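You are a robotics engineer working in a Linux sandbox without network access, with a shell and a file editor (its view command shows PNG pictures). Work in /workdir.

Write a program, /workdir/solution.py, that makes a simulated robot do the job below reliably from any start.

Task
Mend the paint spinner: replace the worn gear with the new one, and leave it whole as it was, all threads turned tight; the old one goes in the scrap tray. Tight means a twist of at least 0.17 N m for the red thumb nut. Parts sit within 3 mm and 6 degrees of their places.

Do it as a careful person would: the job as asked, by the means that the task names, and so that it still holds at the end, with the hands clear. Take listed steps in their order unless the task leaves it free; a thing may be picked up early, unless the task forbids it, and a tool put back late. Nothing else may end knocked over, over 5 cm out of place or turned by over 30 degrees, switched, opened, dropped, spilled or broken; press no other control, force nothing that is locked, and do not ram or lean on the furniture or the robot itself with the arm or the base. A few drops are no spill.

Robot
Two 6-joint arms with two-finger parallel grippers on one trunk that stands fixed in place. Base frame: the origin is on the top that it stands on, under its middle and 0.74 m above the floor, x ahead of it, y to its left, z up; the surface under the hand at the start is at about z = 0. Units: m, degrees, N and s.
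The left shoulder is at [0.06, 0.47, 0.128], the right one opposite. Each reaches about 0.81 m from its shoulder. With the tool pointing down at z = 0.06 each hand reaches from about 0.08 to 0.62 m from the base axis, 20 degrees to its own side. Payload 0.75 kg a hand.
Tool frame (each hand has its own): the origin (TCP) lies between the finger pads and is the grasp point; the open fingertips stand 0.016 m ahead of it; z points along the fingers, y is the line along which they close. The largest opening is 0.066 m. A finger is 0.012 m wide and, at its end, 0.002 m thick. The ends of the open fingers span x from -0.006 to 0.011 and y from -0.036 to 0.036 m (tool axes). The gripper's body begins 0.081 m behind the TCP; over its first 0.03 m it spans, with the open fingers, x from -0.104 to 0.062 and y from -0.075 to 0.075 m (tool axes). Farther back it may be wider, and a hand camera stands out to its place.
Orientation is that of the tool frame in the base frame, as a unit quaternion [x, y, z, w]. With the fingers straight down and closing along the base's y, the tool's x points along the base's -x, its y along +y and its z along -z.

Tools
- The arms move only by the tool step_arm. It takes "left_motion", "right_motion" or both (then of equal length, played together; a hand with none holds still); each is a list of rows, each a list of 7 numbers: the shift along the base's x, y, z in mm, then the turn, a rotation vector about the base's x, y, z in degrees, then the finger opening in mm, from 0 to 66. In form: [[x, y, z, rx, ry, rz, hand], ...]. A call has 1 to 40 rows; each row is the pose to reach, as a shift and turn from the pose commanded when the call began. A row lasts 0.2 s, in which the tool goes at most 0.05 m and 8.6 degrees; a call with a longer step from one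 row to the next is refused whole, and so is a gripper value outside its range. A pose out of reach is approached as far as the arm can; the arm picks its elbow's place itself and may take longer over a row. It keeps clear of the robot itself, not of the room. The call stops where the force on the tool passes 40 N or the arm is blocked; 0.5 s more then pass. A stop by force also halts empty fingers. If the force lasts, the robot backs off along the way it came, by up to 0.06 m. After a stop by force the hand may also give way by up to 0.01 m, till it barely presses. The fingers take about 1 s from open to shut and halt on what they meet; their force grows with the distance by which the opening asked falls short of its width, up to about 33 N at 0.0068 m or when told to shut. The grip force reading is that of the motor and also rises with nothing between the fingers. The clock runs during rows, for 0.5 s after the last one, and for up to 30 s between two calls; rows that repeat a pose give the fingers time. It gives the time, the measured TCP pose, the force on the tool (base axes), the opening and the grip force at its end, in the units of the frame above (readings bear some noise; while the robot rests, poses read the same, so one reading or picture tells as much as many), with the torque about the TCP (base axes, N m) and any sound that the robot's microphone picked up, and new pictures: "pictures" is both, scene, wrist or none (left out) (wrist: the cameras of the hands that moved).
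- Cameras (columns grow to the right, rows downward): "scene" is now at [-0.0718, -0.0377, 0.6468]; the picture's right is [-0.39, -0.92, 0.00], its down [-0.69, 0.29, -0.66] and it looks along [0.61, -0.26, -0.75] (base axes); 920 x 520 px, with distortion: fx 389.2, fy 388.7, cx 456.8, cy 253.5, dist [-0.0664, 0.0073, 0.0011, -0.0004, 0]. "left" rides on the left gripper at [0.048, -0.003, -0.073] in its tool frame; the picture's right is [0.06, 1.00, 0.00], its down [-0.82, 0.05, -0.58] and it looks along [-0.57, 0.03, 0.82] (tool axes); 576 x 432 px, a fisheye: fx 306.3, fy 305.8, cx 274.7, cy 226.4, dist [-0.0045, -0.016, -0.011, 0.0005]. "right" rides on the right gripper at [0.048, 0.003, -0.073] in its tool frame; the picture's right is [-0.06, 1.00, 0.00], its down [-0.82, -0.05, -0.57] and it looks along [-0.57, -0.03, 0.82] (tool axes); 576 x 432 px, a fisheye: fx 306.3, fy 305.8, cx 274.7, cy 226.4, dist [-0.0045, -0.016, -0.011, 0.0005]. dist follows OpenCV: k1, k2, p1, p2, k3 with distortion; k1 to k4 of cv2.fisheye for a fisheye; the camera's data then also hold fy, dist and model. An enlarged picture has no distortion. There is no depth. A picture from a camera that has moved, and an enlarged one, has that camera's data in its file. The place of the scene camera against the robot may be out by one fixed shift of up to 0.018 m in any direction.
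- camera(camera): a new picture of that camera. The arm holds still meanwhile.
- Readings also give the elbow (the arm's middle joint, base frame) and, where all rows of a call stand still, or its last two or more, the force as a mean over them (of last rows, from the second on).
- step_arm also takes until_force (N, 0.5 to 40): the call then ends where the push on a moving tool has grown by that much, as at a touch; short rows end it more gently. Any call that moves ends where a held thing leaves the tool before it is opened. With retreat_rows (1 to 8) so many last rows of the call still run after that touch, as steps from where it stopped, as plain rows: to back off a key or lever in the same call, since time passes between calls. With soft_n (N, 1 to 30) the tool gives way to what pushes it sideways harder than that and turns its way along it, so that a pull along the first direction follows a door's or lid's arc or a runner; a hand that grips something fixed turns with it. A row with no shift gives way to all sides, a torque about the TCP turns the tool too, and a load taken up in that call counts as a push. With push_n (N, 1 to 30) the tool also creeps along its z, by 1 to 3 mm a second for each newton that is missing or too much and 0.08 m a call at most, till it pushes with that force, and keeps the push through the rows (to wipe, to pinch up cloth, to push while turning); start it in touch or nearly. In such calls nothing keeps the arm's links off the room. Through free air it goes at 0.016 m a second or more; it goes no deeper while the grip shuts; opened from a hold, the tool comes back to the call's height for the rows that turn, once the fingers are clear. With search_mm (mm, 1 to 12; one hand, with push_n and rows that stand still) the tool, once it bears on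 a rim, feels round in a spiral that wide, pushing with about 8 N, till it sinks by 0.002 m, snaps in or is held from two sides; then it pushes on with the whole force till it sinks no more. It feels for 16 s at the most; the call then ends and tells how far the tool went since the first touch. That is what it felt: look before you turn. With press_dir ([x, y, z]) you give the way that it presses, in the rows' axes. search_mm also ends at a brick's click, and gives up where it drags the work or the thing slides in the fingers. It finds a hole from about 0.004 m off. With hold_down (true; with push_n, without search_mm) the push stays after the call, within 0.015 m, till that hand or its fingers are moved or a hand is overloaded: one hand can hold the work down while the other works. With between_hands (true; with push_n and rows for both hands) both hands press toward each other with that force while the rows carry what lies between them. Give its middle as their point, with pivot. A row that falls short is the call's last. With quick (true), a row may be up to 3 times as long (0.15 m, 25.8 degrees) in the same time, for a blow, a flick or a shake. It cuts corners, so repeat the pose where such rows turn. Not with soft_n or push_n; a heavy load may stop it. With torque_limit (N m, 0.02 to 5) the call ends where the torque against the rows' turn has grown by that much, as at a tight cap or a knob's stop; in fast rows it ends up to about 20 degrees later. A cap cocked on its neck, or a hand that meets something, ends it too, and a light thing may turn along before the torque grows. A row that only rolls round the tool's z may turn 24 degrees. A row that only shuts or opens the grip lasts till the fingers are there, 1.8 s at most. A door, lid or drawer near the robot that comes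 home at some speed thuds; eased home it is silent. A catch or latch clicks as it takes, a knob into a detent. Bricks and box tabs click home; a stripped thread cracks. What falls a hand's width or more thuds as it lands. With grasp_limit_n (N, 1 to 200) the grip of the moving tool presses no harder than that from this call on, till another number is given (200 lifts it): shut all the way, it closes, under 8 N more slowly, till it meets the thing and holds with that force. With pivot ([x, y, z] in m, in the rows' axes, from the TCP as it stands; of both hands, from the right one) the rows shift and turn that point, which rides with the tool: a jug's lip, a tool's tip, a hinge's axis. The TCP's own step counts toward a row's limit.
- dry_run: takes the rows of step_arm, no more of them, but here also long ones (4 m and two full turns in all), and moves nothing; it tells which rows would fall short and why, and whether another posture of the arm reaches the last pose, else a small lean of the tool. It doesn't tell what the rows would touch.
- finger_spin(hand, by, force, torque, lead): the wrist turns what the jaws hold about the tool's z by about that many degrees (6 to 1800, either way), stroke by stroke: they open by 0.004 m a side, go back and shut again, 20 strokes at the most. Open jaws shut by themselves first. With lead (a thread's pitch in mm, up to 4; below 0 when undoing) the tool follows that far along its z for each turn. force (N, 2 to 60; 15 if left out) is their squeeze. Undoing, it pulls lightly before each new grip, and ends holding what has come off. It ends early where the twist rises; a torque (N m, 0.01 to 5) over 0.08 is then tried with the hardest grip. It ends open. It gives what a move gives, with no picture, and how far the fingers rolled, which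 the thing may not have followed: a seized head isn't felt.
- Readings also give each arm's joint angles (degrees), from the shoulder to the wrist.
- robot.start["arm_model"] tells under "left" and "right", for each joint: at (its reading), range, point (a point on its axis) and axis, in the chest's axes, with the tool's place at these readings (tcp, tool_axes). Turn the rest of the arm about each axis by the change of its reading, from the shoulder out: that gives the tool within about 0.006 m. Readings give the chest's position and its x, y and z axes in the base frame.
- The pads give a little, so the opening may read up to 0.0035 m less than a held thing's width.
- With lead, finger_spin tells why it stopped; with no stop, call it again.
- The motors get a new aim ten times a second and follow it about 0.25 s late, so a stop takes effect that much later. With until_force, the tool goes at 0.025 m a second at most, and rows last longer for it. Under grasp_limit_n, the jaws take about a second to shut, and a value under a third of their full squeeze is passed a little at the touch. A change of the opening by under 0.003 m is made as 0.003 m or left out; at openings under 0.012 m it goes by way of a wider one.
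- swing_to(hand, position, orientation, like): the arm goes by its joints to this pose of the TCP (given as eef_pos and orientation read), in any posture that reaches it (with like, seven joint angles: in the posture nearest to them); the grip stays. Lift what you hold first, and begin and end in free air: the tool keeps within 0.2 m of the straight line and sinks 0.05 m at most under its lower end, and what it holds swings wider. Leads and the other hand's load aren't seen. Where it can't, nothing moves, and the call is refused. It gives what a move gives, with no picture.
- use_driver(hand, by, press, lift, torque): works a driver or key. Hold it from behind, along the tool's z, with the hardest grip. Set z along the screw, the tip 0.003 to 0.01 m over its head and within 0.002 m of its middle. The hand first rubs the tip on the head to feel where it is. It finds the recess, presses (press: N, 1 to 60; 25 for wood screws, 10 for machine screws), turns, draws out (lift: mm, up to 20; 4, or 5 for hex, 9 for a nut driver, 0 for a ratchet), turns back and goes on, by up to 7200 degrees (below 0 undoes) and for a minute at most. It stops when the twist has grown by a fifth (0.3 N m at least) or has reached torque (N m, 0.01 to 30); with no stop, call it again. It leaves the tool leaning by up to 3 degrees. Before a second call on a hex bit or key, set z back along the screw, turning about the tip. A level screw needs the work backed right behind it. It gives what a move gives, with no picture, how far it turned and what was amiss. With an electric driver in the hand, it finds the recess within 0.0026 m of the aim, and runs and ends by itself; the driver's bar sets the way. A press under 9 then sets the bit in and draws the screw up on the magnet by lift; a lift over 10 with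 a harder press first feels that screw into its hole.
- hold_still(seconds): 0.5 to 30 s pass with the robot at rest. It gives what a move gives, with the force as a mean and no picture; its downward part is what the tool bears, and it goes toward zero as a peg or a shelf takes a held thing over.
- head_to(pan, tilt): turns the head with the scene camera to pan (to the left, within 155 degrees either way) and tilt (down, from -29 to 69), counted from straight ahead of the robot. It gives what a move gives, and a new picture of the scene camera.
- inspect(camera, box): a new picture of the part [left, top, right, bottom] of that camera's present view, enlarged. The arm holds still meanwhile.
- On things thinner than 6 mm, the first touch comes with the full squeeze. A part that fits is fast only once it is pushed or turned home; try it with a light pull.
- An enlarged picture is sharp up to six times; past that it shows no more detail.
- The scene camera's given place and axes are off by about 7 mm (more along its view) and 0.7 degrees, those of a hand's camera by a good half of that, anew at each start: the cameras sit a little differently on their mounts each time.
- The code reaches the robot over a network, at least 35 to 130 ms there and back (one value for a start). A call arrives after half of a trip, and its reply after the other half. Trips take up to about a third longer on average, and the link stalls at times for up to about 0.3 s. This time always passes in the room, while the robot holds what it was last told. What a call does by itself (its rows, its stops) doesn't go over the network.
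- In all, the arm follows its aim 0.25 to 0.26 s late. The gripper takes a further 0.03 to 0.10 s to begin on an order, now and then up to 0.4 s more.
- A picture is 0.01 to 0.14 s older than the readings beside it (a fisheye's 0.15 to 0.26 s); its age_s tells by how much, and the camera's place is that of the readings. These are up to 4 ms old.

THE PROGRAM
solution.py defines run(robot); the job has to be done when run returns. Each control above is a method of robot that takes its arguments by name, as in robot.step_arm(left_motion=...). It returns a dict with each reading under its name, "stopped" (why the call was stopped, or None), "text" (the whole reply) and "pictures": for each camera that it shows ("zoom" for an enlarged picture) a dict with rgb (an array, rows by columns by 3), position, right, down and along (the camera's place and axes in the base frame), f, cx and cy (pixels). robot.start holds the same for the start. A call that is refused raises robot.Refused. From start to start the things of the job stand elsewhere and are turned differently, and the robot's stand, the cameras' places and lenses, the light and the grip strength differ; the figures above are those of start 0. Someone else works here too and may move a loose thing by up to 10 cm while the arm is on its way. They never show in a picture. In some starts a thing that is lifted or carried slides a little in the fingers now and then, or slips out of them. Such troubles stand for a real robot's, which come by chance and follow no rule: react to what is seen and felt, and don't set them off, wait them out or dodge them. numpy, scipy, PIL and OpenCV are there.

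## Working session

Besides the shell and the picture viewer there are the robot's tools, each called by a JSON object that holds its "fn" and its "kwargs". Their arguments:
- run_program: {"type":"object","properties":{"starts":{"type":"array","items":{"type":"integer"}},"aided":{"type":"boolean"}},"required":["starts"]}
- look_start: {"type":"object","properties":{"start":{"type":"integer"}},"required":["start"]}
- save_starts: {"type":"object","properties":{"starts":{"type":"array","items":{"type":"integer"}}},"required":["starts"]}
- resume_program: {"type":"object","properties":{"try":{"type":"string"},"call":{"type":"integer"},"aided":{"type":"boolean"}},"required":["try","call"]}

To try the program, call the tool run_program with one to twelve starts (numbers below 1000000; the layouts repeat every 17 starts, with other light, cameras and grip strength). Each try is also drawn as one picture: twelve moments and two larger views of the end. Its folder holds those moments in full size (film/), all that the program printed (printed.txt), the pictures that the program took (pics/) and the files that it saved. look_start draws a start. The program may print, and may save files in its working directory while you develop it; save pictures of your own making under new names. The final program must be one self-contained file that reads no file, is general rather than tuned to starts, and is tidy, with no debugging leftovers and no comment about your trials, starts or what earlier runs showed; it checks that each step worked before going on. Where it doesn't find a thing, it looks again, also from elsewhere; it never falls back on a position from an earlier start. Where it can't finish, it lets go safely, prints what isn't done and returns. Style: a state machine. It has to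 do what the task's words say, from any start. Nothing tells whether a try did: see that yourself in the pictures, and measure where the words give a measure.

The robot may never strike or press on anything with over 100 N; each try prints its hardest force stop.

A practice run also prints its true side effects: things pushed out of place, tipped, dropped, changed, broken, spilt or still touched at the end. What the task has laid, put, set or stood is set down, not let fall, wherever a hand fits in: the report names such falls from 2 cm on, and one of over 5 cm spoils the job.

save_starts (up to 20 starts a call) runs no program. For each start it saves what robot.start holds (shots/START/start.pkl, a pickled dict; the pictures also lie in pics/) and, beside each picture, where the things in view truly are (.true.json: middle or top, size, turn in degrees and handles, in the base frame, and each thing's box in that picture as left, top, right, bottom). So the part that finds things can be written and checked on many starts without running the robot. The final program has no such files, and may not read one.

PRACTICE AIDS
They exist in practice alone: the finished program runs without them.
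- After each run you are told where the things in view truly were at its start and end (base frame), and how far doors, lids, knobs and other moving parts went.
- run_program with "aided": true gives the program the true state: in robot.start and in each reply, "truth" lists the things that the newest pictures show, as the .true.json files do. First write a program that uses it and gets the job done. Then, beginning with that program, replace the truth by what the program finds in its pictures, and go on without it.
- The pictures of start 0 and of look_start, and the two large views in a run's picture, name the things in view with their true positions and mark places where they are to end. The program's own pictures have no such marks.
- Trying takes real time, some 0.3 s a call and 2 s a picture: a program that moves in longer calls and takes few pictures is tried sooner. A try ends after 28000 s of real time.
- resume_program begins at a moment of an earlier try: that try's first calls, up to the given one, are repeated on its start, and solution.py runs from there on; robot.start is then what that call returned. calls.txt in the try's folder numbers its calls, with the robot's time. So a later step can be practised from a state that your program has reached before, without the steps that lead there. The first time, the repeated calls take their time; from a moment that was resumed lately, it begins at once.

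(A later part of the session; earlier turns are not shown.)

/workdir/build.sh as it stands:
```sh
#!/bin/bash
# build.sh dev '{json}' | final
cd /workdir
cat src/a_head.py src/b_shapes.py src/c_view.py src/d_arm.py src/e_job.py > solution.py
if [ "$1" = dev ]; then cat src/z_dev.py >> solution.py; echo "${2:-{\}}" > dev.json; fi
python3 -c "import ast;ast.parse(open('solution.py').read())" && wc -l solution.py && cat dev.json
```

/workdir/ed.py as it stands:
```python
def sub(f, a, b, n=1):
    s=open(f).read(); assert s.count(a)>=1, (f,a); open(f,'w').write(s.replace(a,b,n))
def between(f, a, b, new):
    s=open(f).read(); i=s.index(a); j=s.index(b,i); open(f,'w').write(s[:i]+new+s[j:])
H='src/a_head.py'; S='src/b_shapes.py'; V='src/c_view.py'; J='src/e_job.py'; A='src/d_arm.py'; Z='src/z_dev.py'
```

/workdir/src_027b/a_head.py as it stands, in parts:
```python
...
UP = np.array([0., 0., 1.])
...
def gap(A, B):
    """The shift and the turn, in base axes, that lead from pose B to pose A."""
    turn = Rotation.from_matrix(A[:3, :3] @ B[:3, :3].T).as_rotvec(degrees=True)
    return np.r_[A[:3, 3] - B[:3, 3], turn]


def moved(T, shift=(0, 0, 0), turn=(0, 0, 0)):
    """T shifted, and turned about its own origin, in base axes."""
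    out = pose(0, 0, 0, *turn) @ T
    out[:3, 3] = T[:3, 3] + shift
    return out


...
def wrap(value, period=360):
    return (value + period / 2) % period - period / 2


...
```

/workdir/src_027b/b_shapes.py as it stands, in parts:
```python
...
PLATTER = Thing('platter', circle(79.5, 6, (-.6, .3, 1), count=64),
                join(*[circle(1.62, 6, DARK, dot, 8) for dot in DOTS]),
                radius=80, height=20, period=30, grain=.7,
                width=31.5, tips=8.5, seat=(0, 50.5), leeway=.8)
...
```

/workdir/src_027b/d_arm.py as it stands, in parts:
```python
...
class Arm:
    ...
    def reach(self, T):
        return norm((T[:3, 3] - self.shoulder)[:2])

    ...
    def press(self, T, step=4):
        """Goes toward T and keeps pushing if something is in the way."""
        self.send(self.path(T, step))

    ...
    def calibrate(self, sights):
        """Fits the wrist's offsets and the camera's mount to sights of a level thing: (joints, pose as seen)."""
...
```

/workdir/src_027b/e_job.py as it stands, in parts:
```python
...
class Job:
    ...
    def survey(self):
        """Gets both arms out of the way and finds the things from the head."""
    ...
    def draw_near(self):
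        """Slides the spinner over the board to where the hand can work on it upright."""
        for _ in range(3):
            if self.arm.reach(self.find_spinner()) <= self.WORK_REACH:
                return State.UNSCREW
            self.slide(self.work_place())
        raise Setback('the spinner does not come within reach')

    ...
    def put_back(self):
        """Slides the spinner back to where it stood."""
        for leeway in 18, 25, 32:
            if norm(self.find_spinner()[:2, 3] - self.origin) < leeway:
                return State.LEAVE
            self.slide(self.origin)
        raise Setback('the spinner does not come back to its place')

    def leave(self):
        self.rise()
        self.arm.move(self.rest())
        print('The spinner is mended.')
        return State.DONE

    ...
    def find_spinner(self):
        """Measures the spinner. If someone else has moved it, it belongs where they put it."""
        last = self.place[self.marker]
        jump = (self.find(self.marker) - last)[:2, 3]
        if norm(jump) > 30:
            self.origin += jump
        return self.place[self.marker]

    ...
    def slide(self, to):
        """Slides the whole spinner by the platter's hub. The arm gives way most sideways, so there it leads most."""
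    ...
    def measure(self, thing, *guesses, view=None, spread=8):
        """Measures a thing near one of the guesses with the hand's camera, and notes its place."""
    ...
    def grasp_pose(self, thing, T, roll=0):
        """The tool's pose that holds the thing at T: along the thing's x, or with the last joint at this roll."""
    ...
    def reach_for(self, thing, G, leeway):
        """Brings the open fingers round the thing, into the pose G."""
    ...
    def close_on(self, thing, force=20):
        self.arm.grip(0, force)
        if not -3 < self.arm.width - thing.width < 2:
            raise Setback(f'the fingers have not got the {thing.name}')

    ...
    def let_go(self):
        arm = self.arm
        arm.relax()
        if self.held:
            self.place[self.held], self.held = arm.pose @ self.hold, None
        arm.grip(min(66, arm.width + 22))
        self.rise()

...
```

View /workdir/runs/027_start71/film.png

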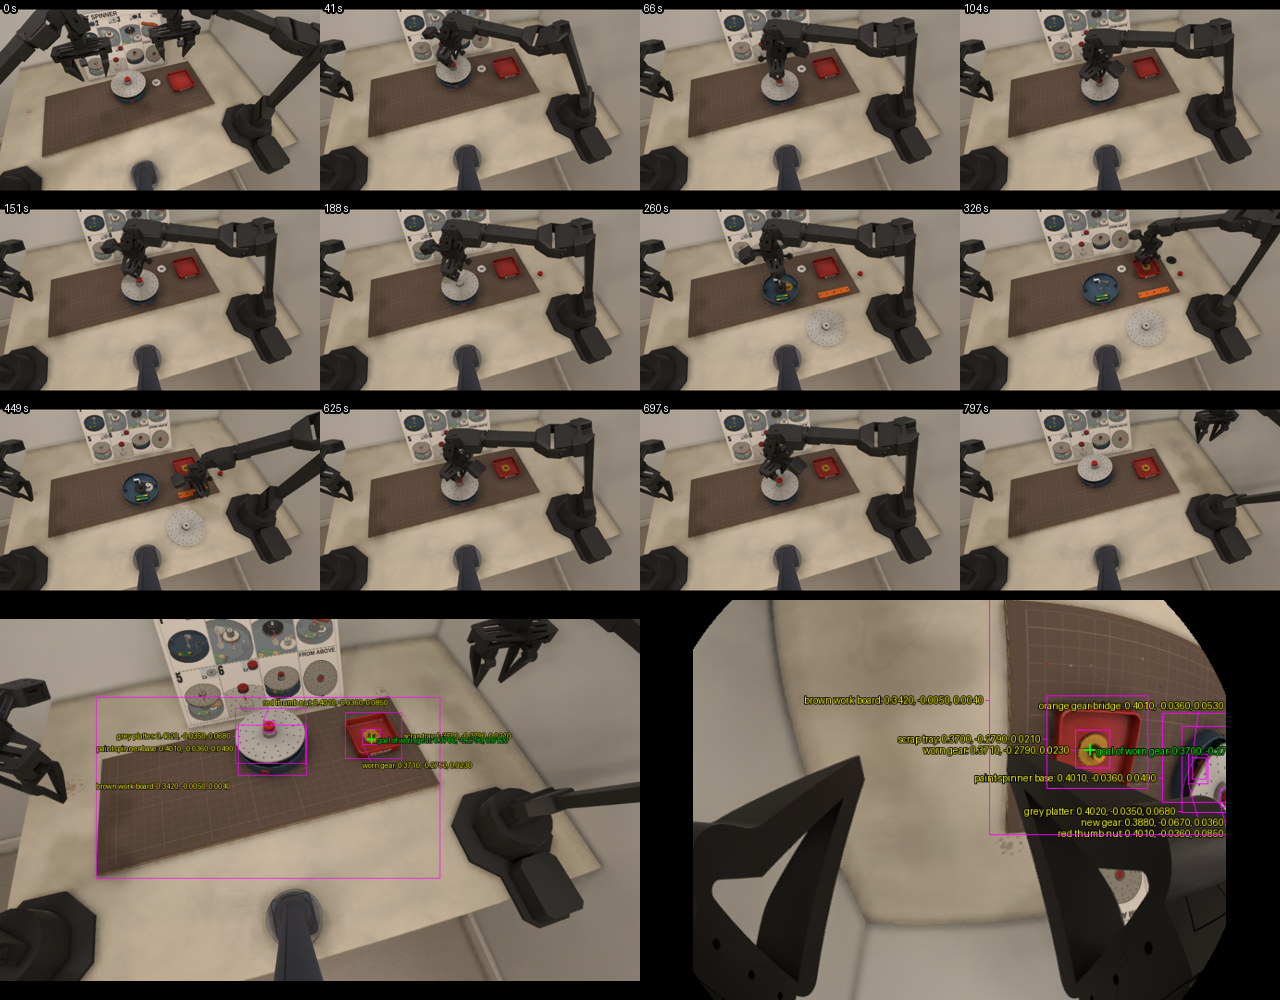

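```bash
cd /workdir && awk -F'[][ ]' '$2>=112 && $2<=175 || !/^\[/' runs/027_start70/printed.txt | cut -c1-175 | head -100
```

```text
[112 169s]     settle [307.4 -47.3 100.2] e [-0.48 -0.64 -1.19 -0.24  0.31  0.13] w 53.0 F [1.2, 2.8, 0.1]
[113 169s]   see platter m 0.99 [306.  -49.5  59.4] tilt [ 0.1 -0. ] yaw 13.8 d [0.1 0.4 0.1] 0.1s
[114 170s]     press [307.7 -47.6  85.4] e [ 0.41  0.07  0.42  0.23 -0.13  0.13] w 53.0 F [-1.8, -3.4, 0.9]
[115 171s]     press [307.9 -47.   84.5] e [ 0.68  0.78  0.95  0.37 -0.22  0.13] w 53.0 F [-1.2, -0.7, 2.8]
[117 174s]     grip [308.  -46.8  84.5] e [ 0.1   0.2  -0.    0.05 -0.1  -0.  ] w 30.6 F [1.5, 3.9, 0.5] q7 -0.2 tw -0.04
[118 177s] !! step_arm stopped in row 14 (right hand): the held thing left the tool; the commanded pose is now the measured one [] {}
[118 177s]     move [308.5 -46.9 137.2] e [0. 0. 0. 0. 0. 0.] w 13.3 F [-0.1, 0.1, -1.1]
PICK: stopped in row 14 (right hand): the held thing left the tool; the commanded pose is now the measured one
[118 177s] STATE RECOVER platter real 873
[120 179s]     grip [309.1 -45.9 142.4] e [ 0.6   1.    5.27  0.58 -0.34 -0.  ] w 22.8 F [-0.8, -1.4, -4.4] q7 -0.2 tw -0.04
[121 180s] STATE PICK platter real 880
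[122 181s]     move [308.5 -46.4 134.9] e [ 1.07  0.97 -0.89  0.07 -0.1  -0.16] w 22.8 F [3.5, 6.8, 1.1]
[123 181s]   see platter m 0.99 [305.7 -49.5  59.3] tilt [-0.  -0.1] yaw 15.7 d [-0.3 -0.1 -0.2] 0.1s
[124 182s]     move [308.1 -47.5 134.8] e [ 1.19 -0.03 -0.99 -0.11  0.07 -0.2 ] w 53.7 F [0.7, -0.9, -1.6]
[125 186s]     settle [308.2 -45.8  99.4] e [ 0.61  0.53 -1.9  -0.04 -0.11 -0.01] w 53.7 F [3.9, 6.4, 0.0]
[126 186s]   see platter m 0.99 [305.4 -49.5  59.3] tilt [ 0.1 -0. ] yaw 15.9 d [-0.3 -0.   0. ] 0.1s
[127 187s]     press [307.2 -47.6  85.5] e [ 0.2  -0.26  0.64  0.1  -0.21 -0.  ] w 53.7 F [-0.3, -1.5, 1.4]
[128 188s]     press [307.1 -47.4  83.9] e [ 0.18  0.07  0.71  0.06 -0.16 -0.  ] w 53.7 F [-2.8, -4.1, 1.5]
[130 190s]     grip [307.2 -47.4  82.7] e [ 0.1   0.   -1.2  -0.1  -0.06 -0.  ] w 30.6 F [5.3, 9.0, 0.1] q7 0.1 tw -0.05
[131 194s]     move [306.6 -48.7 133.9] e [-0.48 -1.31 -1.88 -0.21  0.14 -0.19] w 30.6 F [-1.8, -0.9, -3.3]
[132 194s]   see platter m 1.00 [305.1 -51.1 110.8] tilt [0.1 0.1] yaw 15.6 d [ 0.4 -0.2  0.3] 0.1s
[132 194s]   hold [ 2.8  0.  23.1] tilt [-0.   0.1] yaw 14.0
[132 194s] STATE PARK platter real 933
[133 197s]     move [  68.6 -187.6  135.8] e [-0.4  -0.33  0.03 -0.29 -0.01  0.09] w 30.6 F [-0.2, 0.6, -2.4]
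[134 197s]   see platter m 1.00 [  69.3 -190.5  112.7] tilt [0.  0.3] yaw -89.9 d [-0. -0. -0.] 0.1s
[134 197s]   hold [ 2.8  0.1 23.1] tilt [-0.   0.2] yaw 14.0
[135 199s]     move [  67.9 -187.5   33.7] e [-1.46 -0.25  0.8  -0.06  0.15  0.16] w 30.6 F [-1.3, -1.9, -1.8]
[136 200s]     press [  68.1 -186.6   29.3] e [-1.16  0.65  0.4   0.03  0.08  0.17] w 30.6 F [-0.1, 1.8, 2.9]
[137 201s]     press [  68.1 -186.6   25.9] e [-1.16  0.65  0.   -0.04 -0.    0.17] w 30.6 F [-0.8, 1.2, 2.4]
[138 202s]     press [  68.  -186.7   24.6] e [-1.27  0.55  1.7   0.03  0.09  0.17] w 30.6 F [0.0, 0.1, 13.2]
[139 202s]     press [  68.  -186.7   24.6] e [-1.27  0.55  4.7   0.03  0.09  0.17] w 30.6 F [-0.8, -2.8, 18.3]
[141 204s]     grip [  67.4 -187.4   24.8] e [-0.6  -0.7   0.21 -0.18  0.15  0.  ] w 52.7 F [-0.9, -2.6, -1.8] q7 -15.8 tw -0.03
[142 207s]     move [  68.8 -187.1  136. ] e [ 0.77 -0.41  0.22 -0.25  0.01 -0.09] w 52.7 F [0.5, -1.7, -2.4]
[143 207s]   see platter m 1.00 [  69.1 -189.6    1.1] tilt [ 0.1 -0.1] yaw -89.9 d [ 0.4 -0.2 -0.4] 0.1s
[143 207s] STATE PICK bridge real 983
[144 211s]     move [303.  -52.  137.3] e [-0.72 -1.88  1.52 -0.24  0.13 -0.28] w 52.7 F [-5.1, -8.2, -2.0]
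[145 211s]   see spinner m 0.77 [306.1 -49.8   8.4] tilt [ 0.2 -0.1] yaw -76.2 d [ 0.1 -0.4 -0.6] 1.7s
[146 217s]     move [304.7 -48.5 136.3] e [-1.27 -0.98  0.52 -0.22  0.34  0.15] w 52.7 F [-1.1, -2.0, -2.9]
[147 217s]   see bridge m 0.82 [306.1 -50.2  49.8] tilt [-0.2  0.1] yaw -75.9 d [-0.1 -0.4  0.9] 0.3s
[148 218s]     move [304.9 -48.4 137.4] e [-0.24 -0.77  1.62 -0.02 -0.13  0.04] w 49.6 F [0.5, 0.7, 0.3]
[149 222s]     settle [305.3 -46.6  82.7] e [-0.92 -0.17  0.88 -0.03 -0.01 -0.07] w 49.6 F [3.0, 3.3, 0.0]
[150 222s]   see bridge m 0.76 [306.1 -50.2  50.2] tilt [-0.4  0.3] yaw -76.0 d [0.  0.1 0.4] 0.3s
[151 223s]     press [304.2 -47.9  66.7] e [-1.31 -0.24 -1.99 -0.17  0.12 -0.07] w 49.6 F [-3.3, -5.1, -0.4]
[153 226s]     grip [304.9 -47.5  66.5] e [ 0.7   0.4  -0.2   0.02 -0.16 -0.  ] w 27.5 F [1.6, 3.1, 0.5] q7 -43.9 tw -0.01
[154 230s]     move [304.7 -48.1 136.4] e [ 0.53 -0.22  0.62 -0.   -0.01 -0.05] w 27.5 F [0.9, 1.1, -0.3]
[155 230s]   see bridge m 0.88 [305.3 -50.6 119.5] tilt [0.3 0.2] yaw -76.3 d [-0.6  0.2 -0.6] 0.2s
[155 230s]   hold [ 2.5  0.  16.9] tilt [-0.   0.5] yaw 0.3
[155 230s] STATE PARK bridge real 1058
[156 233s] !! step_arm stopped in row 6 (right hand): the held thing left the tool; the commanded pose is now the measured one [] {}
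[156 233s]     move [ 400.2 -184.8  136.2] e [0. 0. 0. 0. 0. 0.] w 0.0 F [1.6, 0.7, 0.8]
PARK: stopped in row 6 (right hand): the held thing left the tool; the commanded pose is now the measured one
[156 233s] STATE RECOVER bridge real 1066
[158 235s]     grip [ 400.3 -184.1  139.4] e [ 0.1   0.7   3.27  0.49 -0.33 -0.16] w 22.1 F [2.7, 2.9, -2.5] q7 -52.0 tw 0.01
[159 235s] STATE PICK bridge real 1073
[160 238s]     move [304.7 -48.1 135.4] e [-1.26 -0.58 -0.36 -0.45  0.23 -0.01] w 22.1 F [-4.1, -6.2, -3.5]
[161 238s]   see spinner m 0.76 [306.1 -49.9   8.7] tilt [0. 0.] yaw -76.1 d [ 0.  -0.1  0.4] 0.7s
[162 241s]     move [ 403.1 -185.8  135.7] e [ 2.74 -0.9  -0.1   0.07 -0.14  0.09] w 22.1 F [7.2, 6.2, 1.5]
[163 241s]   see bridge m 0.38 [ 406.5 -156.6   16. ] tilt [-0.3 -2. ] yaw -101.3 d [ 6.1 30.8  7.2] 4.5s
[164 250s]     move [ 289.9 -459.2  229.2] e [-0.08  0.94 -0.81 -0.06  0.28  0.11] w 22.1 F [1.9, 0.0, 0.9]
[166 257s]     move [ 405.8 -132.6  135.7] e [-3.15  0.33 -0.09 -0.09 -0.03  0.02] w 22.1 F [-1.2, -1.6, -1.5]
[167 257s]   see bridge m 0.73 [ 410.  -136.5   12.2] tilt [-1.8 -0.5] yaw -101.2 d [ 1.5 -1.1  3.4] 0.3s
[168 258s]     move [ 406.2 -136.8  135.7] e [-0.33 -1.79 -0.    0.12 -0.16 -0.17] w 49.0 F [-0.4, 0.6, -0.5]
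[169 262s]     settle [ 410.8 -132.3   42.1] e [-1.12  0.04 -2.21 -0.1   0.24 -0.09] w 49.0 F [3.9, 5.4, -1.2]
[170 262s]   see bridge m 0.83 [ 410.7 -135.7   12.3] tilt [-3.2 -0.3] yaw -101.2 d [0.7 0.8 0.1] 0.3s
[171 266s]     settle [ 410.7 -133.3   41.9] e [-1.49 -1.79 -2.42 -0.45  0.38  0.12] w 49.0 F [-2.7, -3.2, -3.8]
[172 269s]     settle [ 412.4 -130.3   44.2] e [ 0.21  1.22 -0.16  0.13 -0.19  0.2 ] w 49.0 F [1.8, 1.9, -1.7]
[173 269s]   see bridge m 0.83 [ 409.9 -136.3   12.4] tilt [-3.2 -0. ] yaw -101.1 d [-0.8 -0.6  0.1] 0.2s
[174 272s]     settle [ 411.4 -132.5   43.9] e [ 0.   -0.48 -0.47 -0.18 -0.01 -0.11] w 49.0 F [2.8, 2.8, -2.9]
[175 272s]   see bridge m 0.81 [ 410.8 -135.8   12.2] tilt [-3.4 -0.2] yaw -101.2 d [ 0.9  0.5 -0.2] 0.3s
The nut has taken a twist of 0.29 N m.
The spinner is mended.
```

```bash
cd /workdir && for d in runs/027_*; do echo "$d first: $(grep -m1 'see spinner' $d/printed.txt | cut -c1-90) | last: $(grep 'see spinner' $d/printed.txt | tail -1 | cut -c1-90)"; done
```

```text
runs/027_start70 first: [145 211s]   see spinner m 0.77 [306.1 -49.8   8.4] tilt [ 0.2 -0.1] yaw -76.2 d [ 0.1 -0. | last: [374 566s]   see spinner m 0.70 [306.  -49.5   8.8] tilt [-0.  -0.2] yaw -76.2 d [0.8 1.2 
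runs/027_start71 first: [143 216s]   see spinner m 0.73 [304.1 -41.4   8.8] tilt [ 0.1 -0.2] yaw -94.6 d [ 0.1  0. | last: [333 493s]   see spinner m 0.71 [304.3 -41.8   9.1] tilt [-0.1 -0. ] yaw -94.5 d [-0.1 -0.
runs/027_start72 first: [141 213s]   see spinner m 0.79 [320.4 -54.6   7.7] tilt [ 0.1 -0.2] yaw -89.5 d [ 0.3  0. | last: [338 490s]   see spinner m 0.76 [320.4 -54.5   7.9] tilt [ 0.  -0.1] yaw -89.5 d [-0.1 -0.
runs/027_start73 first: [128 178s]   see spinner m 0.76 [316.6 -59.7   6. ] tilt [ 0.1 -0.1] yaw -40.5 d [-0.9  0. | last: [319 452s]   see spinner m 0.73 [317.2 -59.4   6.2] tilt [-0.  -0.1] yaw -40.6 d [0.3 0.7 
runs/027_start74 first: [128 201s]   see spinner m 0.71 [280.4 -10.2   6.8] tilt [ 0.3 -0.1] yaw -57.7 d [ 0.7  0. | last: [318 523s]   see spinner m 0.65 [279.9 -10.9   7.3] tilt [ 0.  -0.1] yaw -57.9 d [-0.3  0.
runs/027_start75 first: [141 211s]   see spinner m 0.63 [264.1  -1.8   5.2] tilt [ 0.  -0.1] yaw -106.0 d [ 0.1  0 | last: [335 494s]   see spinner m 0.71 [264.4  -1.8   5.3] tilt [-0.  -0.2] yaw -105.9 d [ 0.7  0
runs/027_start76 first: [126 192s]   see spinner m 0.72 [313.2 -44.8   7.7] tilt [ 0.3 -0.2] yaw -92.5 d [ 0.  -0. | last: [325 502s]   see spinner m 0.69 [313.4 -44.2   7.8] tilt [-0.  -0.5] yaw -92.5 d [ 0.2  0.
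runs/027_start77 first: [144 213s]   see spinner m 0.69 [282.3 -24.9   8.8] tilt [ 0.2 -0. ] yaw -79.3 d [ 0.2 -0. | last: [328 473s]   see spinner m 0.71 [282.4 -25.4   9. ] tilt [-0.   0.1] yaw -79.1 d [ 0.5 -0.
runs/027_start78 first: [129 196s]   see spinner m 0.52 [265.  -65.3   5.7] tilt [1.8 1. ] yaw -86.3 d [-0.6  1.1  | last: [341 524s]   see spinner m 0.73 [265.5 -66.2   7.5] tilt [-0.  -0.1] yaw -88.0 d [-0.2  0.
runs/027_start79 first: [145 216s]   see spinner m 0.67 [273.7 -15.2   6.4] tilt [ 0.1 -0.1] yaw -116.2 d [-0.1 -0 | last: [361 534s]   see spinner m 0.68 [274.  -15.    6.3] tilt [-0.1 -0. ] yaw -116.2 d [ 0.  -0
runs/027_start80 first: [133 199s]   see spinner m 0.79 [297.8 -36.6   7.6] tilt [ 0.3 -0.1] yaw -59.4 d [ 0.1  0. | last: [334 493s]   see spinner m 0.70 [297.4 -37.7   7.5] tilt [-0.1 -0.1] yaw -59.5 d [-0.1  0.
runs/027_start82 first: [144 216s]   see spinner m 0.69 [313.3 -51.1   7.1] tilt [ 0.2 -0.2] yaw -82.1 d [ 0.4  0. | last: [322 469s]   see spinner m 0.74 [313.3 -51.3   7.1] tilt [-0.  -0.1] yaw -81.9 d [ 0.1 -0.
```

```bash
cd /workdir && awk -F'[][ ]' '$2>=148 && $2<=178' runs/027_start72/printed.txt | grep -v -E 'press|settle' | cut -c1-175 | head -50; echo; awk -F'[][ ]' '$2>=180 && $2<=205' runs/027_start79/printed.txt | grep -v -E 'press|settle' | cut -c1-175 | head -50; grep -B8 -A6 'new gear is not' runs/027_start79/printed.txt | cut -c1-175;  grep -B8 -A6 'black gear is not' runs/027_start78/printed.txt | cut -c1-175
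```

```text
[151 230s]     grip [319.7 -52.5  63.8] e [ 0.2  0.2 -1.1  0.   0.   0. ] w 27.7 F [0.2, 2.0, -0.4] q7 -32.2 tw -0.02
[152 232s] !! step_arm stopped in row 6 (right hand): the held thing left the tool; the commanded pose is now the measured one [] {}
[152 232s]     move [320.2 -53.3  91.7] e [0. 0. 0. 0. 0. 0.] w 7.8 F [1.5, 2.0, 0.7]
[152 232s] STATE RECOVER bridge real 1055
[154 234s]     grip [320.4 -53.5  94.9] e [ 0.2  -0.2   3.18  0.24 -0.25 -0.  ] w 29.6 F [0.7, -0.7, -5.1] q7 -32.4 tw 0.06
[155 236s]     move [321.2 -51.6 147.5] e [ 1.02  1.69 12.48  1.03 -0.76 -0.12] w 29.6 F [-0.3, -2.3, -1.1]
[156 237s] STATE PICK bridge real 1078
[157 238s]     move [321.1 -51.7 140.4] e [ 0.42  0.86  5.37  0.67 -0.57 -0.02] w 29.6 F [1.5, 1.8, 2.7]
[158 238s]   see bridge m 0.75 [320.7 -55.1  48.9] tilt [-0.1  0.2] yaw -89.4 d [ 0.2 -0.4  0.7] 0.3s
[159 240s]     move [320.7 -52.6 134.4] e [ 0.13 -0.26 -0.63 -0.23 -0.   -0.11] w 49.5 F [4.1, 4.2, 0.3]
[161 244s]   see bridge m 0.77 [320.1 -55.3  49.1] tilt [-0.   0.4] yaw -89.4 d [-0.7 -0.1  0.1] 0.3s
[165 249s]     grip [320.3 -52.   65. ] e [-0.4   0.3  -0.    0.08  0.08  0.  ] w 27.7 F [-1.9, -3.4, 0.5] q7 -32.5 tw -0.04
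[166 254s]     move [319.9 -51.9 134.4] e [-0.76  0.38 -0.56  0.24 -0.1   0.03] w 27.7 F [0.2, 2.7, -1.0]
[167 254s]   see bridge m 0.90 [319.9 -55.  118.2] tilt [0.2 0.1] yaw -89.4 d [ 0.1  0.1 -0.3] 0.3s
[167 254s]   hold [ 3.1  0.1 16.2] tilt [0.1 0.4] yaw 0.0
[167 254s] STATE PARK bridge real 1135
[168 257s]     move [ 220.9 -206.   134.8] e [ 1.67  1.08 -0.18  0.16 -0.05  0.16] w 27.7 F [3.3, 4.2, 0.9]
[169 257s]   see bridge m 0.89 [ 221.1 -209.2  118.7] tilt [-0.6 -0.2] yaw -89.9 d [ 0.1 -0.2  0.2] 0.3s
[169 257s]   hold [ 3.3 -0.  16.1] tilt [ 0.  -0.2] yaw 0.1
[170 259s]     move [ 220.  -206.2   34.4] e [0.03 0.5  1.27 0.13 0.08 0.19] w 27.7 F [0.6, 0.5, 0.8]
[176 264s]     grip [ 220.9 -204.9   24.8] e [ 0.7   0.9   0.08  0.24 -0.25  0.16] w 49.5 F [2.7, 2.0, -0.7] q7 -31.7 tw 0.05
[177 267s]     move [ 219.7 -206.7  135.1] e [-0.54 -0.9   0.12 -0.03  0.12 -0.17] w 49.5 F [-2.7, -1.6, -1.6]
[178 267s]   see bridge m 0.96 [ 220.8 -209.     8.8] tilt [-0.3  0.1] yaw -89.8 d [0.5 0.  0. ] 0.3s
[178 267s] STATE PICK black gear real 1180

[180 275s]     move [273.2 -15.2 134.8] e [-1.   -1.92  1.44 -0.25  0.21 -0.06] w 19.2 F [-5.4, -8.0, -3.1]
[181 275s]   see black gear m 0.86 [272.4 -16.3 113.9] tilt [ 0.3 -0. ] yaw -113.8 d [-0.2  0.3  0.1] 0.3s
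[181 275s]   hold [ 1.2  0.1 20.9] tilt [-0.4 -0. ] yaw -0.3
[181 275s] STATE PARK black gear real 1232
[182 279s]     move [ 430.  -320.5  132.8] e [-0.11 -2.59 -0.56 -0.05  0.21 -0.15] w 19.2 F [1.3, 0.1, -0.1]
[183 279s]   see black gear m 0.93 [ 429.8 -321.8  111.9] tilt [0.2 0.1] yaw -90.2 d [-0.  0. -0.] 0.3s
[183 279s]   hold [ 1.1  0.1 21. ] tilt [-0.4 -0. ] yaw -0.3
[184 282s] !! step_arm stopped in row 6 (right hand): the held thing left the tool; the commanded pose is now the measured one [] {}
[184 282s]     move [ 432.4 -319.5   38.7] e [0. 0. 0. 0. 0. 0.] w 0.0 F [1.1, 1.1, 1.5]
[184 282s] STATE RECOVER black gear real 1256
[186 284s]     grip [ 435.7 -318.7   41.6] e [ 3.29  0.83  2.92  0.09 -0.4   0.03] w 22.0 F [1.9, 0.3, -2.8] q7 -67.4 tw 0.05
[187 286s]     move [ 435.7 -317.7  140.2] e [ 3.29  1.8   6.81  0.36 -0.82  0.05] w 22.0 F [1.4, 1.5, 0.1]
[188 287s] STATE PICK black gear real 1268
[189 290s]     move [273.6 -12.6 136.3] e [-1.38  0.26  2.93 -0.01  0.02  0.56] w 22.0 F [0.9, 2.2, 0.1]
[190 290s]   see spinner m 0.72 [274.  -15.2   6.3] tilt [-0.1  0. ] yaw -116.2 d [ 0.  -0.2 -0. ] 0.1s
[191 294s]     move [ 435.9 -321.2  133.6] e [ 1.33 -1.34  0.15  0.01 -0.08 -0.01] w 22.0 F [5.4, 1.9, -0.6]
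[192 294s]   see black gear m 0.84 [ 430.6 -321.2    7.5] tilt [0.1 0.3] yaw -91.2 d [-1.6 -0.4  1.1] 0.3s
[193 296s]     move [ 431.8 -320.6  133.3] e [-1.31 -0.99 -0.12  0.02  0.3   0.07] w 40.8 F [-1.8, -1.9, 0.3]
[195 300s]   see black gear m 0.88 [ 430.7 -321.1    7.6] tilt [-0.   0.2] yaw -91.3 d [0.1 0.1 0.1] 0.3s
[197 304s]   see black gear m 0.88 [ 430.7 -321.2    7.5] tilt [-0.   0.3] yaw -91.3 d [-0.  -0.1 -0.2] 0.3s
[200 308s]     grip [ 432.1 -320.6   29.5] e [-0.9  -0.3  -0.6  -0.02  0.11 -0.01] w 18.4 F [0.6, -0.1, 0.5] q7 0.3 tw 0.02
[201 311s]     move [ 431.3 -320.   133. ] e [-1.68  0.36 -0.45  0.21  0.01  0.11] w 18.4 F [-1.6, -0.8, -0.9]
[202 311s]   see black gear m 0.90 [ 429.3 -320.6  111. ] tilt [-0.1 -0.1] yaw -90.9 d [-0.6 -0.1  0. ] 0.3s
[202 311s]   hold [ 2.1  0.1 22. ] tilt [0.1 0.1] yaw 2.1
[202 311s] STATE PARK black gear real 1326
[203 315s]     move [ 428.9 -318.5  134. ] e [-0.99 -0.47  0.55 -0.04 -0.27 -0.09] w 18.4 F [-4.8, -2.2, -3.0]
[204 315s]   see black gear m 0.93 [ 429.  -320.6  111.9] tilt [-0.3 -0. ] yaw -87.4 d [ 0.  0. -0.] 0.3s
[204 315s]   hold [ 2.1  0.1 22. ] tilt [-0.  0.] yaw -0.6
[205 317s]     move [ 431.1 -319.4   37.6] e [ 0.98 -1.51  0.21 -0.02 -0.09  0.2 ] w 18.4 F [-4.5, -1.7, -0.7]
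[239 359s] STATE PICK new gear real 1478
[240 363s]     move [271.6 -12.1 131. ] e [-3.26  0.91 -2.36 -0.09  0.21 -0.1 ] w 36.4 F [0.3, 2.3, -0.9]
[241 363s]   see spinner m 0.72 [273.7 -14.4   6.1] tilt [-0.1 -0.2] yaw -116.2 d [-0.2  0.7 -0.3] 0.2s
[242 365s]     move [ 338.7 -120.5  130.7] e [ 1.4  -0.59 -2.67 -0.04  0.02 -0.27] w 36.4 F [1.6, 4.4, 1.0]
[243 365s]   see new gear m 0.99 [ 333.2 -121.8    7.9] tilt [-0.   0.2] yaw -3.2 d [-2.6  0.1  1.5] 0.6s
[244 367s]     move [ 334.6 -120.4  131.6] e [-0.07 -0.97 -1.8  -0.01  0.09 -0.28] w 36.4 F [0.9, 1.1, -1.0]
[245 371s]     settle [ 337.6 -116.9   51.7] e [ 0.59  0.01  0.66 -0.05  0.16 -0.05] w 36.4 F [1.0, -0.2, -0.5]
[246 371s]   see new gear m 0.28 [ 338.2 -123.2   12.6] tilt [-1.4 -1.1] yaw -3.8 d [ 5.  -1.3  4.6] 1.1s
PICK: the new gear is not where it should be
[246 371s] STATE RECOVER new gear real 1512
[248 374s]     grip [ 337.5 -116.7   51.8] e [-0.08  0.11  0.13  0.11  0.05 -0.05] w 58.4 F [1.3, 1.0, -0.7] q7 -0.0 tw -0.04
[249 376s]     move [ 337.7 -116.1  134.4] e [ 0.13  0.71  1.03 -0.03  0.13  0.08] w 58.4 F [2.1, 4.1, 0.0]
[250 377s] STATE PICK new gear real 1524
[251 379s]     move [274.4 -12.6 133.8] e [-0.31 -0.04  0.43 -0.08 -0.01  0.03] w 58.4 F [0.8, 2.2, -0.6]
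[252 379s]   see spinner m 0.70 [273.7 -15.2   6. ] tilt [-0.  -0.1] yaw -116.3 d [-0.  -0.8 -0.1] 0.1s
[246 376s] STATE PICK black gear real 1555
[247 380s]     move [264.6 -62.7 136.6] e [-0.81  1.15  1.99  0.27 -0.06  0.1 ] w 35.5 F [2.5, 4.7, 0.8]
[248 380s]   see spinner m 0.73 [265.7 -66.2   7.6] tilt [-0.  -0.1] yaw -87.9 d [ 0.2 -0.2  0.2] 0.2s
[249 383s]     move [ 393.3 -120.7  133.8] e [ 1.18 -2.05 -0.88 -0.11  0.08 -0.11] w 35.5 F [2.3, 2.2, -1.5]
[250 383s]   see black gear m 0.89 [ 391.7 -120.1    7.8] tilt [-0.1 -0.1] yaw -90.4 d [ 1.6  0.7 -0.5] 0.3s
[251 385s]     move [ 394.1 -119.2  133.9] e [ 0.96 -0.58 -0.7   0.05  0.15 -0.03] w 40.5 F [1.0, 0.9, -1.3]
[252 389s]     settle [ 393.3 -116.8   41. ] e [-1.91 -0.41 -3.85 -0.26  0.31  0.03] w 40.5 F [-1.2, -1.4, -2.3]
[253 389s]   see black gear m 0.14 [ 388.3 -129.2   20.2] tilt [-1.3 -0.4] yaw -93.6 d [-3.4 -9.1 12.4] 1.3s
PICK: the black gear is not where it should be
[253 389s] STATE RECOVER black gear real 1586
[255 392s]     grip [ 393.3 -116.8   41.6] e [-0.   0.   0.6  0.   0.   0. ] w 62.5 F [1.6, 2.1, -0.7] q7 0.0 tw -0.07
[256 394s]     move [ 391.2 -118.2  136.9] e [-2.12 -1.39  2.31  0.1  -0.05  0.03] w 62.5 F [-3.1, -2.4, -1.6]
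[257 395s] STATE PICK black gear real 1598
[258 398s]     move [265.7 -63.8 135. ] e [ 0.14  0.13  0.37  0.1  -0.27  0.01] w 62.5 F [1.0, 2.2, -0.1]
[259 398s]   see spinner m 0.77 [265.8 -65.9   7.6] tilt [-0.1 -0.2] yaw -87.9 d [ 0.2  0.3 -0.1] 0.1s
```

```bash
cd /workdir && grep -l 'left the tool' runs/0[12]*/printed.txt | xargs -I{} sh -c 'echo {}; grep -B3 "!!.*left the tool" {} | cut -c1-150'
```

```text
runs/019_start0/printed.txt
[446 667s]   see platter m 1.00 [303.5 -81.9  57.2] tilt [-0.1 -0. ] yaw -102.2 d [ 2.6 -4.5 -0.1] 0.2s
[447 667s]   see red nut m 0.78 [303.2 -82.1  77.8] tilt [ 0.5 -0.4] yaw -76.7 d [ 2.5 -4.6 -0.7] 0.6s
[448 669s]     grip [304.4 -81.4  97.6] e [ 3.82 -4.51  1.63 -0.26 -0.32 -0.54] w 24.4 F [3.3, 1.4, 3.4] q7 -159.9 wound -0.078 tw 0.04
[449 672s] !! step_arm stopped in row 8 (right hand): the held thing left the tool; the commanded pose is now the measured one [] {}
--
[469 703s]   see platter m 1.00 [300.6 -68.4  57.2] tilt [-0.  0.] yaw -109.6 d [0.3 0.  0. ] 0.1s
[470 703s]   see red nut m 0.76 [300.3 -68.4  77.6] tilt [ 0.5 -0.1] yaw -74.0 d [ 0.6  0.1 -0.8] 0.2s
[471 706s]     grip [300.7 -68.5  96. ] e [-0.5  -0.4  -0.21 -0.14  0.07 -0.11] w 24.0 F [-2.5, -2.4, -0.1] q7 -160.0 wound -0.089 tw 0.05
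[472 709s] !! step_arm stopped in row 8 (right hand): the held thing left the tool; the commanded pose is now the measured one [] {}
--
[550 796s]     roll [302.2 -63.9  94.8] e [-2.   -3.3   0.57 -0.56  0.39  0.79] w 16.8 F [-2.4, -4.3, -1.1] q7 -43.4 wound 0.019 tw -0.35
[551 797s]     roll [301.2 -63.3  94.6] e [-3.01 -2.69  0.37 -0.52  0.26  0.79] w 16.5 F [-4.7, -5.2, 0.4] q7 -40.6 wound -0.003 tw -0.35
[552 798s]     roll [300.8 -63.8  94.6] e [-3.4  -3.19  0.36 -0.82  0.44  0.75] w 16.1 F [-2.9, -2.2, 2.6] q7 -37.6 wound -0.009 tw -0.18
[553 800s] !! step_arm stopped in row 1 (right hand): the held thing left the tool; the commanded pose is now the measured one [] {}
--
[573 829s]   see platter m 1.00 [300.8 -48.4  57.3] tilt [-0.2 -0.2] yaw -102.6 d [0.5 1.  0.1] 0.1s
[574 829s]   see red nut m 0.74 [300.3 -49.   77.9] tilt [ 0.3 -0.4] yaw -80.2 d [ 0.2  0.2 -0.1] 0.2s
[575 832s]     grip [301.  -48.8  96.3] e [ 0.5   0.2   0.1  -0.07 -0.15  0.  ] w 22.6 F [0.9, 1.1, -0.2] q7 -160.0 wound -0.081 tw -0.03
[576 834s] !! step_arm stopped in row 5 (right hand): the held thing left the tool; the commanded pose is now the measured one [] {}
[577 836s] !! swing_to stopped (right hand): the held thing left the tool; the commanded pose is now the measured one [] {}
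--
[598 875s]   see platter m 1.00 [300.5 -49.5  57.2] tilt [-0.   0.1] yaw -102.7 d [0.3 0.2 0.1] 0.2s
[599 875s]   see red nut m 0.76 [300.5 -49.2  77.8] tilt [-0.1  0.4] yaw -79.9 d [ 0.3 -0.   0.1] 0.3s
[600 878s]     grip [300.1 -49.7  93.3] e [ 0.4   1.1   0.21  0.18 -0.18  0.  ] w 22.6 F [-2.6, -3.1, -0.9] q7 -160.0 wound -0.218 tw 0.04
[601 882s] !! step_arm stopped in row 14 (right hand): the held thing left the tool; the commanded pose is now the measured one [] {}
runs/019_start2/printed.txt
[46 71s]   see platter m 1.00 [306.5 -49.   68.2] tilt [-0.1 -0.2] yaw 14.2 d [ 0.8  1.1 -0. ] 0.2s
[47 71s]   see red nut m 0.90 [306.  -49.8  89.3] tilt [ 0.1 -0. ] yaw 13.9 d [0.1 0.  0.9] 0.3s
[48 73s]     grip [306.2 -48.7 109.7] e [-0.49  1.    0.7   0.15 -0.05  0.17] w 22.2 F [1.8, 3.9, -0.1] q7 159.9 wound -0.068 tw -0.00
[49 75s] !! step_arm stopped in row 4 (right hand): the held thing left the tool; the commanded pose is now the measured one [] {}
runs/019_start5/printed.txt
[439 650s]   see platter m 1.00 [316.6 -60.2  57.5] tilt [-0.  -0.1] yaw -40.2 d [-0.2 -0.2  0.1] 0.1s
[440 650s]   see red nut m 0.71 [316.7 -60.2  77.9] tilt [ 0.3 -0.2] yaw -14.4 d [-0.6 -0.4 -1.1] 0.3s
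[441 652s]     grip [317.6 -60.  101.6] e [ 0.74 -0.13  4.11  0.36 -0.01 -0.14] w 24.6 F [0.6, 1.1, 1.2] q7 -160.0 wound -0.076 tw 0.02
[442 655s] !! step_arm stopped in row 8 (right hand): the held thing left the tool; the commanded pose is now the measured one [] {}
--
[457 674s]   see platter m 1.00 [317.2 -56.1  57.6] tilt [0.1 0. ] yaw -42.3 d [-0.  -0.2  0.2] 0.2s
[458 674s]   see red nut m 0.76 [317.6 -55.8  78.1] tilt [0.2 0.3] yaw -15.9 d [ 0.2 -0.  -0.1] 0.2s
[459 677s]     grip [315.5 -57.5  96.8] e [-0.9   0.4   0.01  0.08  0.14  0.11] w 24.4 F [-0.9, -0.2, -0.7] q7 -160.0 wound -0.065 tw 0.13
[460 680s] !! step_arm stopped in row 8 (right hand): the held thing left the tool; the commanded pose is now the measured one [] {}
--
[478 705s]   see platter m 1.00 [316.6 -73.   57.6] tilt [-0.  -0.1] yaw -52.2 d [ 0.1  0.3 -0.3] 0.1s
[479 705s]   see red nut m 0.72 [316.7 -72.9  78. ] tilt [ 0.6 -0.2] yaw -16.5 d [ 0.  -0.1 -0.1] 0.2s
[480 708s]     grip [315.2 -74.1  97.2] e [-1.   -0.3  -0.08 -0.18  0.19  0.  ] w 24.4 F [-1.1, -0.9, -0.3] q7 -160.1 wound -0.077 tw 0.01
[481 710s] !! step_arm stopped in row 9 (right hand): the held thing left the tool; the commanded pose is now the measured one [] {}
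--
[508 760s]   see platter m 1.00 [313.3 -91.1  57.8] tilt [-0.  -0.1] yaw -66.5 d [-0.   0.3  0.1] 0.2s
[509 760s]   see red nut m 0.74 [313.4 -91.   78.3] tilt [ 0.5 -0.1] yaw -21.7 d [ 0.  -0.  -0.2] 0.3s
[510 762s]     grip [312.  -92.4  97. ] e [-0.5  -0.39 -0.08 -0.06  0.22  0.  ] w 22.7 F [2.3, 5.0, -0.4] q7 -160.2 wound -0.076 tw -0.02
[511 765s] !! step_arm stopped in row 9 (right hand): the held thing left the tool; the commanded pose is now the measured one [] {}
--
[528 790s]   see platter m 1.00 [ 307.7 -108.8   57.8] tilt [-0.1 -0.1] yaw -79.8 d [0.4 0.5 0.1] 0.2s
[529 790s]   see red nut m 0.72 [ 307.8 -108.9   78.5] tilt [0.3 0.2] yaw -16.3 d [ 0.3 -0.1 -0.2] 0.2s
[530 793s]     grip [ 306.7 -109.8   97.2] e [-1.2   0.3   0.52 -0.06  0.22  0.01] w 24.1 F [-3.5, -3.2, 0.0] q7 -160.3 wound -0.069 tw 0.06
[531 797s] !! step_arm stopped in row 14 (right hand): the held thing left the tool; the commanded pose is now the measured one [] {}
runs/019_start7/printed.txt
[127 188s]   see platter m 1.00 [274.3  -5.4  56.3] tilt [ 0.  -0.1] yaw -17.5 d [-0.2 -0.3 -0.7] 0.2s
[128 189s]     press [275.9  -3.7  77.9] e [ 0.42 -0.41  0.81  0.05 -0.12 -0.06] w 54.0 F [-2.5, -5.7, 1.5]
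[130 192s]     grip [275.6  -4.4  77.9] e [-0.31 -0.7   0.08 -0.16  0.03  0.1 ] w 31.4 F [-0.1, -0.6, -0.7] q7 -0.1 wound -0.064 tw -0.02
[131 195s] !! step_arm stopped in row 10 (right hand): the held thing left the tool; the commanded pose is now the measured one [] {}
runs/019_start8/printed.txt
[317 452s]   see bridge m 0.96 [147.2 -50.6   0.9] tilt [0.1 0.2] yaw -90.3 d [-0.6  0.3 -0.4] 0.3s
[318 453s]     press [148.  -48.   18.7] e [ 0.27  0.61  1.48  0.24 -0.1  -0.05] w 49.1 F [-0.9, -0.9, 2.2]
[320 456s]     grip [148.5 -49.3  18.5] e [ 0.5  -1.3  -0.22 -0.25 -0.08  0.08] w 27.4 F [1.1, 0.2, -0.1] q7 -11.5 wound -0.107 tw -0.04
[321 459s] !! step_arm stopped in row 10 (right hand): the held thing left the tool; the commanded pose is now the measured one [] {}
runs/024_start41/printed.txt
[204 328s]   see worn gear m 0.75 [250.5 -38.8  23.2] tilt [ 0.1 -0.2] yaw -101.3 d [ 0.  -0.3  0.1] 0.3s
[205 330s]     press [250.3 -36.3  48. ] e [-0.67 -0.27 -0.25 -0.1  -0.06 -0.07] w 36.1 F [-3.1, -5.7, 0.9]
[207 333s]     grip [250.6 -36.9  46.8] e [ 0.3  -0.68 -1.21 -0.3   0.19  0.  ] w 14.3 F [-0.7, -0.8, 0.6] q7 -12.5 tw -0.08
[208 335s] !! step_arm stopped in row 6 (right hand): the held thing left the tool; the commanded pose is now the measured one [] {}
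runs/027_start70/printed.txt
[114 170s]     press [307.7 -47.6  85.4] e [ 0.41  0.07  0.42  0.23 -0.13  0.13] w 53.0 F [-1.8, -3.4, 0.9]
[115 171s]     press [307.9 -47.   84.5] e [ 0.68  0.78  0.95  0.37 -0.22  0.13] w 53.0 F [-1.2, -0.7, 2.8]
[117 174s]     grip [308.  -46.8  84.5] e [ 0.1   0.2  -0.    0.05 -0.1  -0.  ] w 30.6 F [1.5, 3.9, 0.5] q7 -0.2 tw -0.04
[118 177s] !! step_arm stopped in row 14 (right hand): the held thing left the tool; the commanded pose is now the measured one [] {}
--
[155 230s]   see bridge m 0.88 [305.3 -50.6 119.5] tilt [0.3 0.2] yaw -76.3 d [-0.6  0.2 -0.6] 0.2s
[155 230s]   hold [ 2.5  0.  16.9] tilt [-0.   0.5] yaw 0.3
[155 230s] STATE PARK bridge real 1058
[156 233s] !! step_arm stopped in row 6 (right hand): the held thing left the tool; the commanded pose is now the measured one [] {}
runs/027_start72/printed.txt
[148 227s]     press [320.2 -51.4  67.9] e [ 0.11  0.85  1.65  0.19 -0.18 -0.06] w 49.5 F [-2.5, -2.6, 2.5]
[149 227s]     press [319.5 -52.7  64.9] e [-0.52 -0.33 -0.18 -0.18  0.09 -0.14] w 49.5 F [-4.1, -6.3, 0.8]
[151 230s]     grip [319.7 -52.5  63.8] e [ 0.2  0.2 -1.1  0.   0.   0. ] w 27.7 F [0.2, 2.0, -0.4] q7 -32.2 tw -0.02
[152 232s] !! step_arm stopped in row 6 (right hand): the held thing left the tool; the commanded pose is now the measured one [] {}
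runs/027_start79/printed.txt
[182 279s]     move [ 430.  -320.5  132.8] e [-0.11 -2.59 -0.56 -0.05  0.21 -0.15] w 19.2 F [1.3, 0.1, -0.1]
[183 279s]   see black gear m 0.93 [ 429.8 -321.8  111.9] tilt [0.2 0.1] yaw -90.2 d [-0.  0. -0.] 0.3s
[183 279s]   hold [ 1.1  0.1 21. ] tilt [-0.4 -0. ] yaw -0.3
[184 282s] !! step_arm stopped in row 6 (right hand): the held thing left the tool; the commanded pose is now the measured one [] {}
```

```bash
cd /workdir && cat > /tmp/e.py <<'E'
from ed import *
between(J,'''    def slide(self, to):''','''    # finding''','''    def slide(self, to):
        """Slides the whole spinner by the platter's hub, steering so that it does not turn."""
        arm, here = self.arm, self.place[PLATTER]
        far = max(here, moved(here, np.r_[to - here[:2, 3], 0]), key=arm.reach)
        self.reach_for(PLATTER, moved(self.grasp_pose(PLATTER, far), (here - far)[:3, 3] + [0, 0, 2]), 2.5)
        self.close_on(PLATTER, 25)
        grasp, lead = arm.goal, 25      # the arm gives way most sideways, so there the command leads most
        for _ in range(12):
            before, platter = arm.pose, self.place[PLATTER]
            left, turned = np.r_[to - platter[:2, 3], 0], wrap(gap(platter, here)[5], PLATTER.period)
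            if norm(left) < 10:
                break
            way, sideways = left / norm(left), np.cross(UP, before[:3, 3] - arm.shoulder) / arm.reach(before)
            push = way * min(norm(left) + 5, 40) + sideways * (way @ sideways) * lead
            grasp = moved(grasp, turn=-turned * UP)
            try:
                arm.press(moved(grasp, (before - grasp)[:3, 3] * [1, 1, 0] + push), step=8)
            finally:
                self.place[PLATTER] = arm.pose @ inv(before) @ platter
            self.measure(PLATTER, self.place[PLATTER])
            if norm(gap(arm.pose, before)[:2]) < 4:
                lead = min(lead + 8, 50)
        self.let_go()

''')
E
PYTHONPATH=. python3 /tmp/e.py; cat > s3.py <<'E'
job.survey(); job.calibrate(); job.draw_near(); job.find_spinner(); job.put_back(); job.leave()
print('\n'*3+' '*2000)
E
./build.sh dev '{"script":"/workdir/s3.py"}'
```

```text
1291 solution.py
{"script":"/workdir/s3.py"}
```

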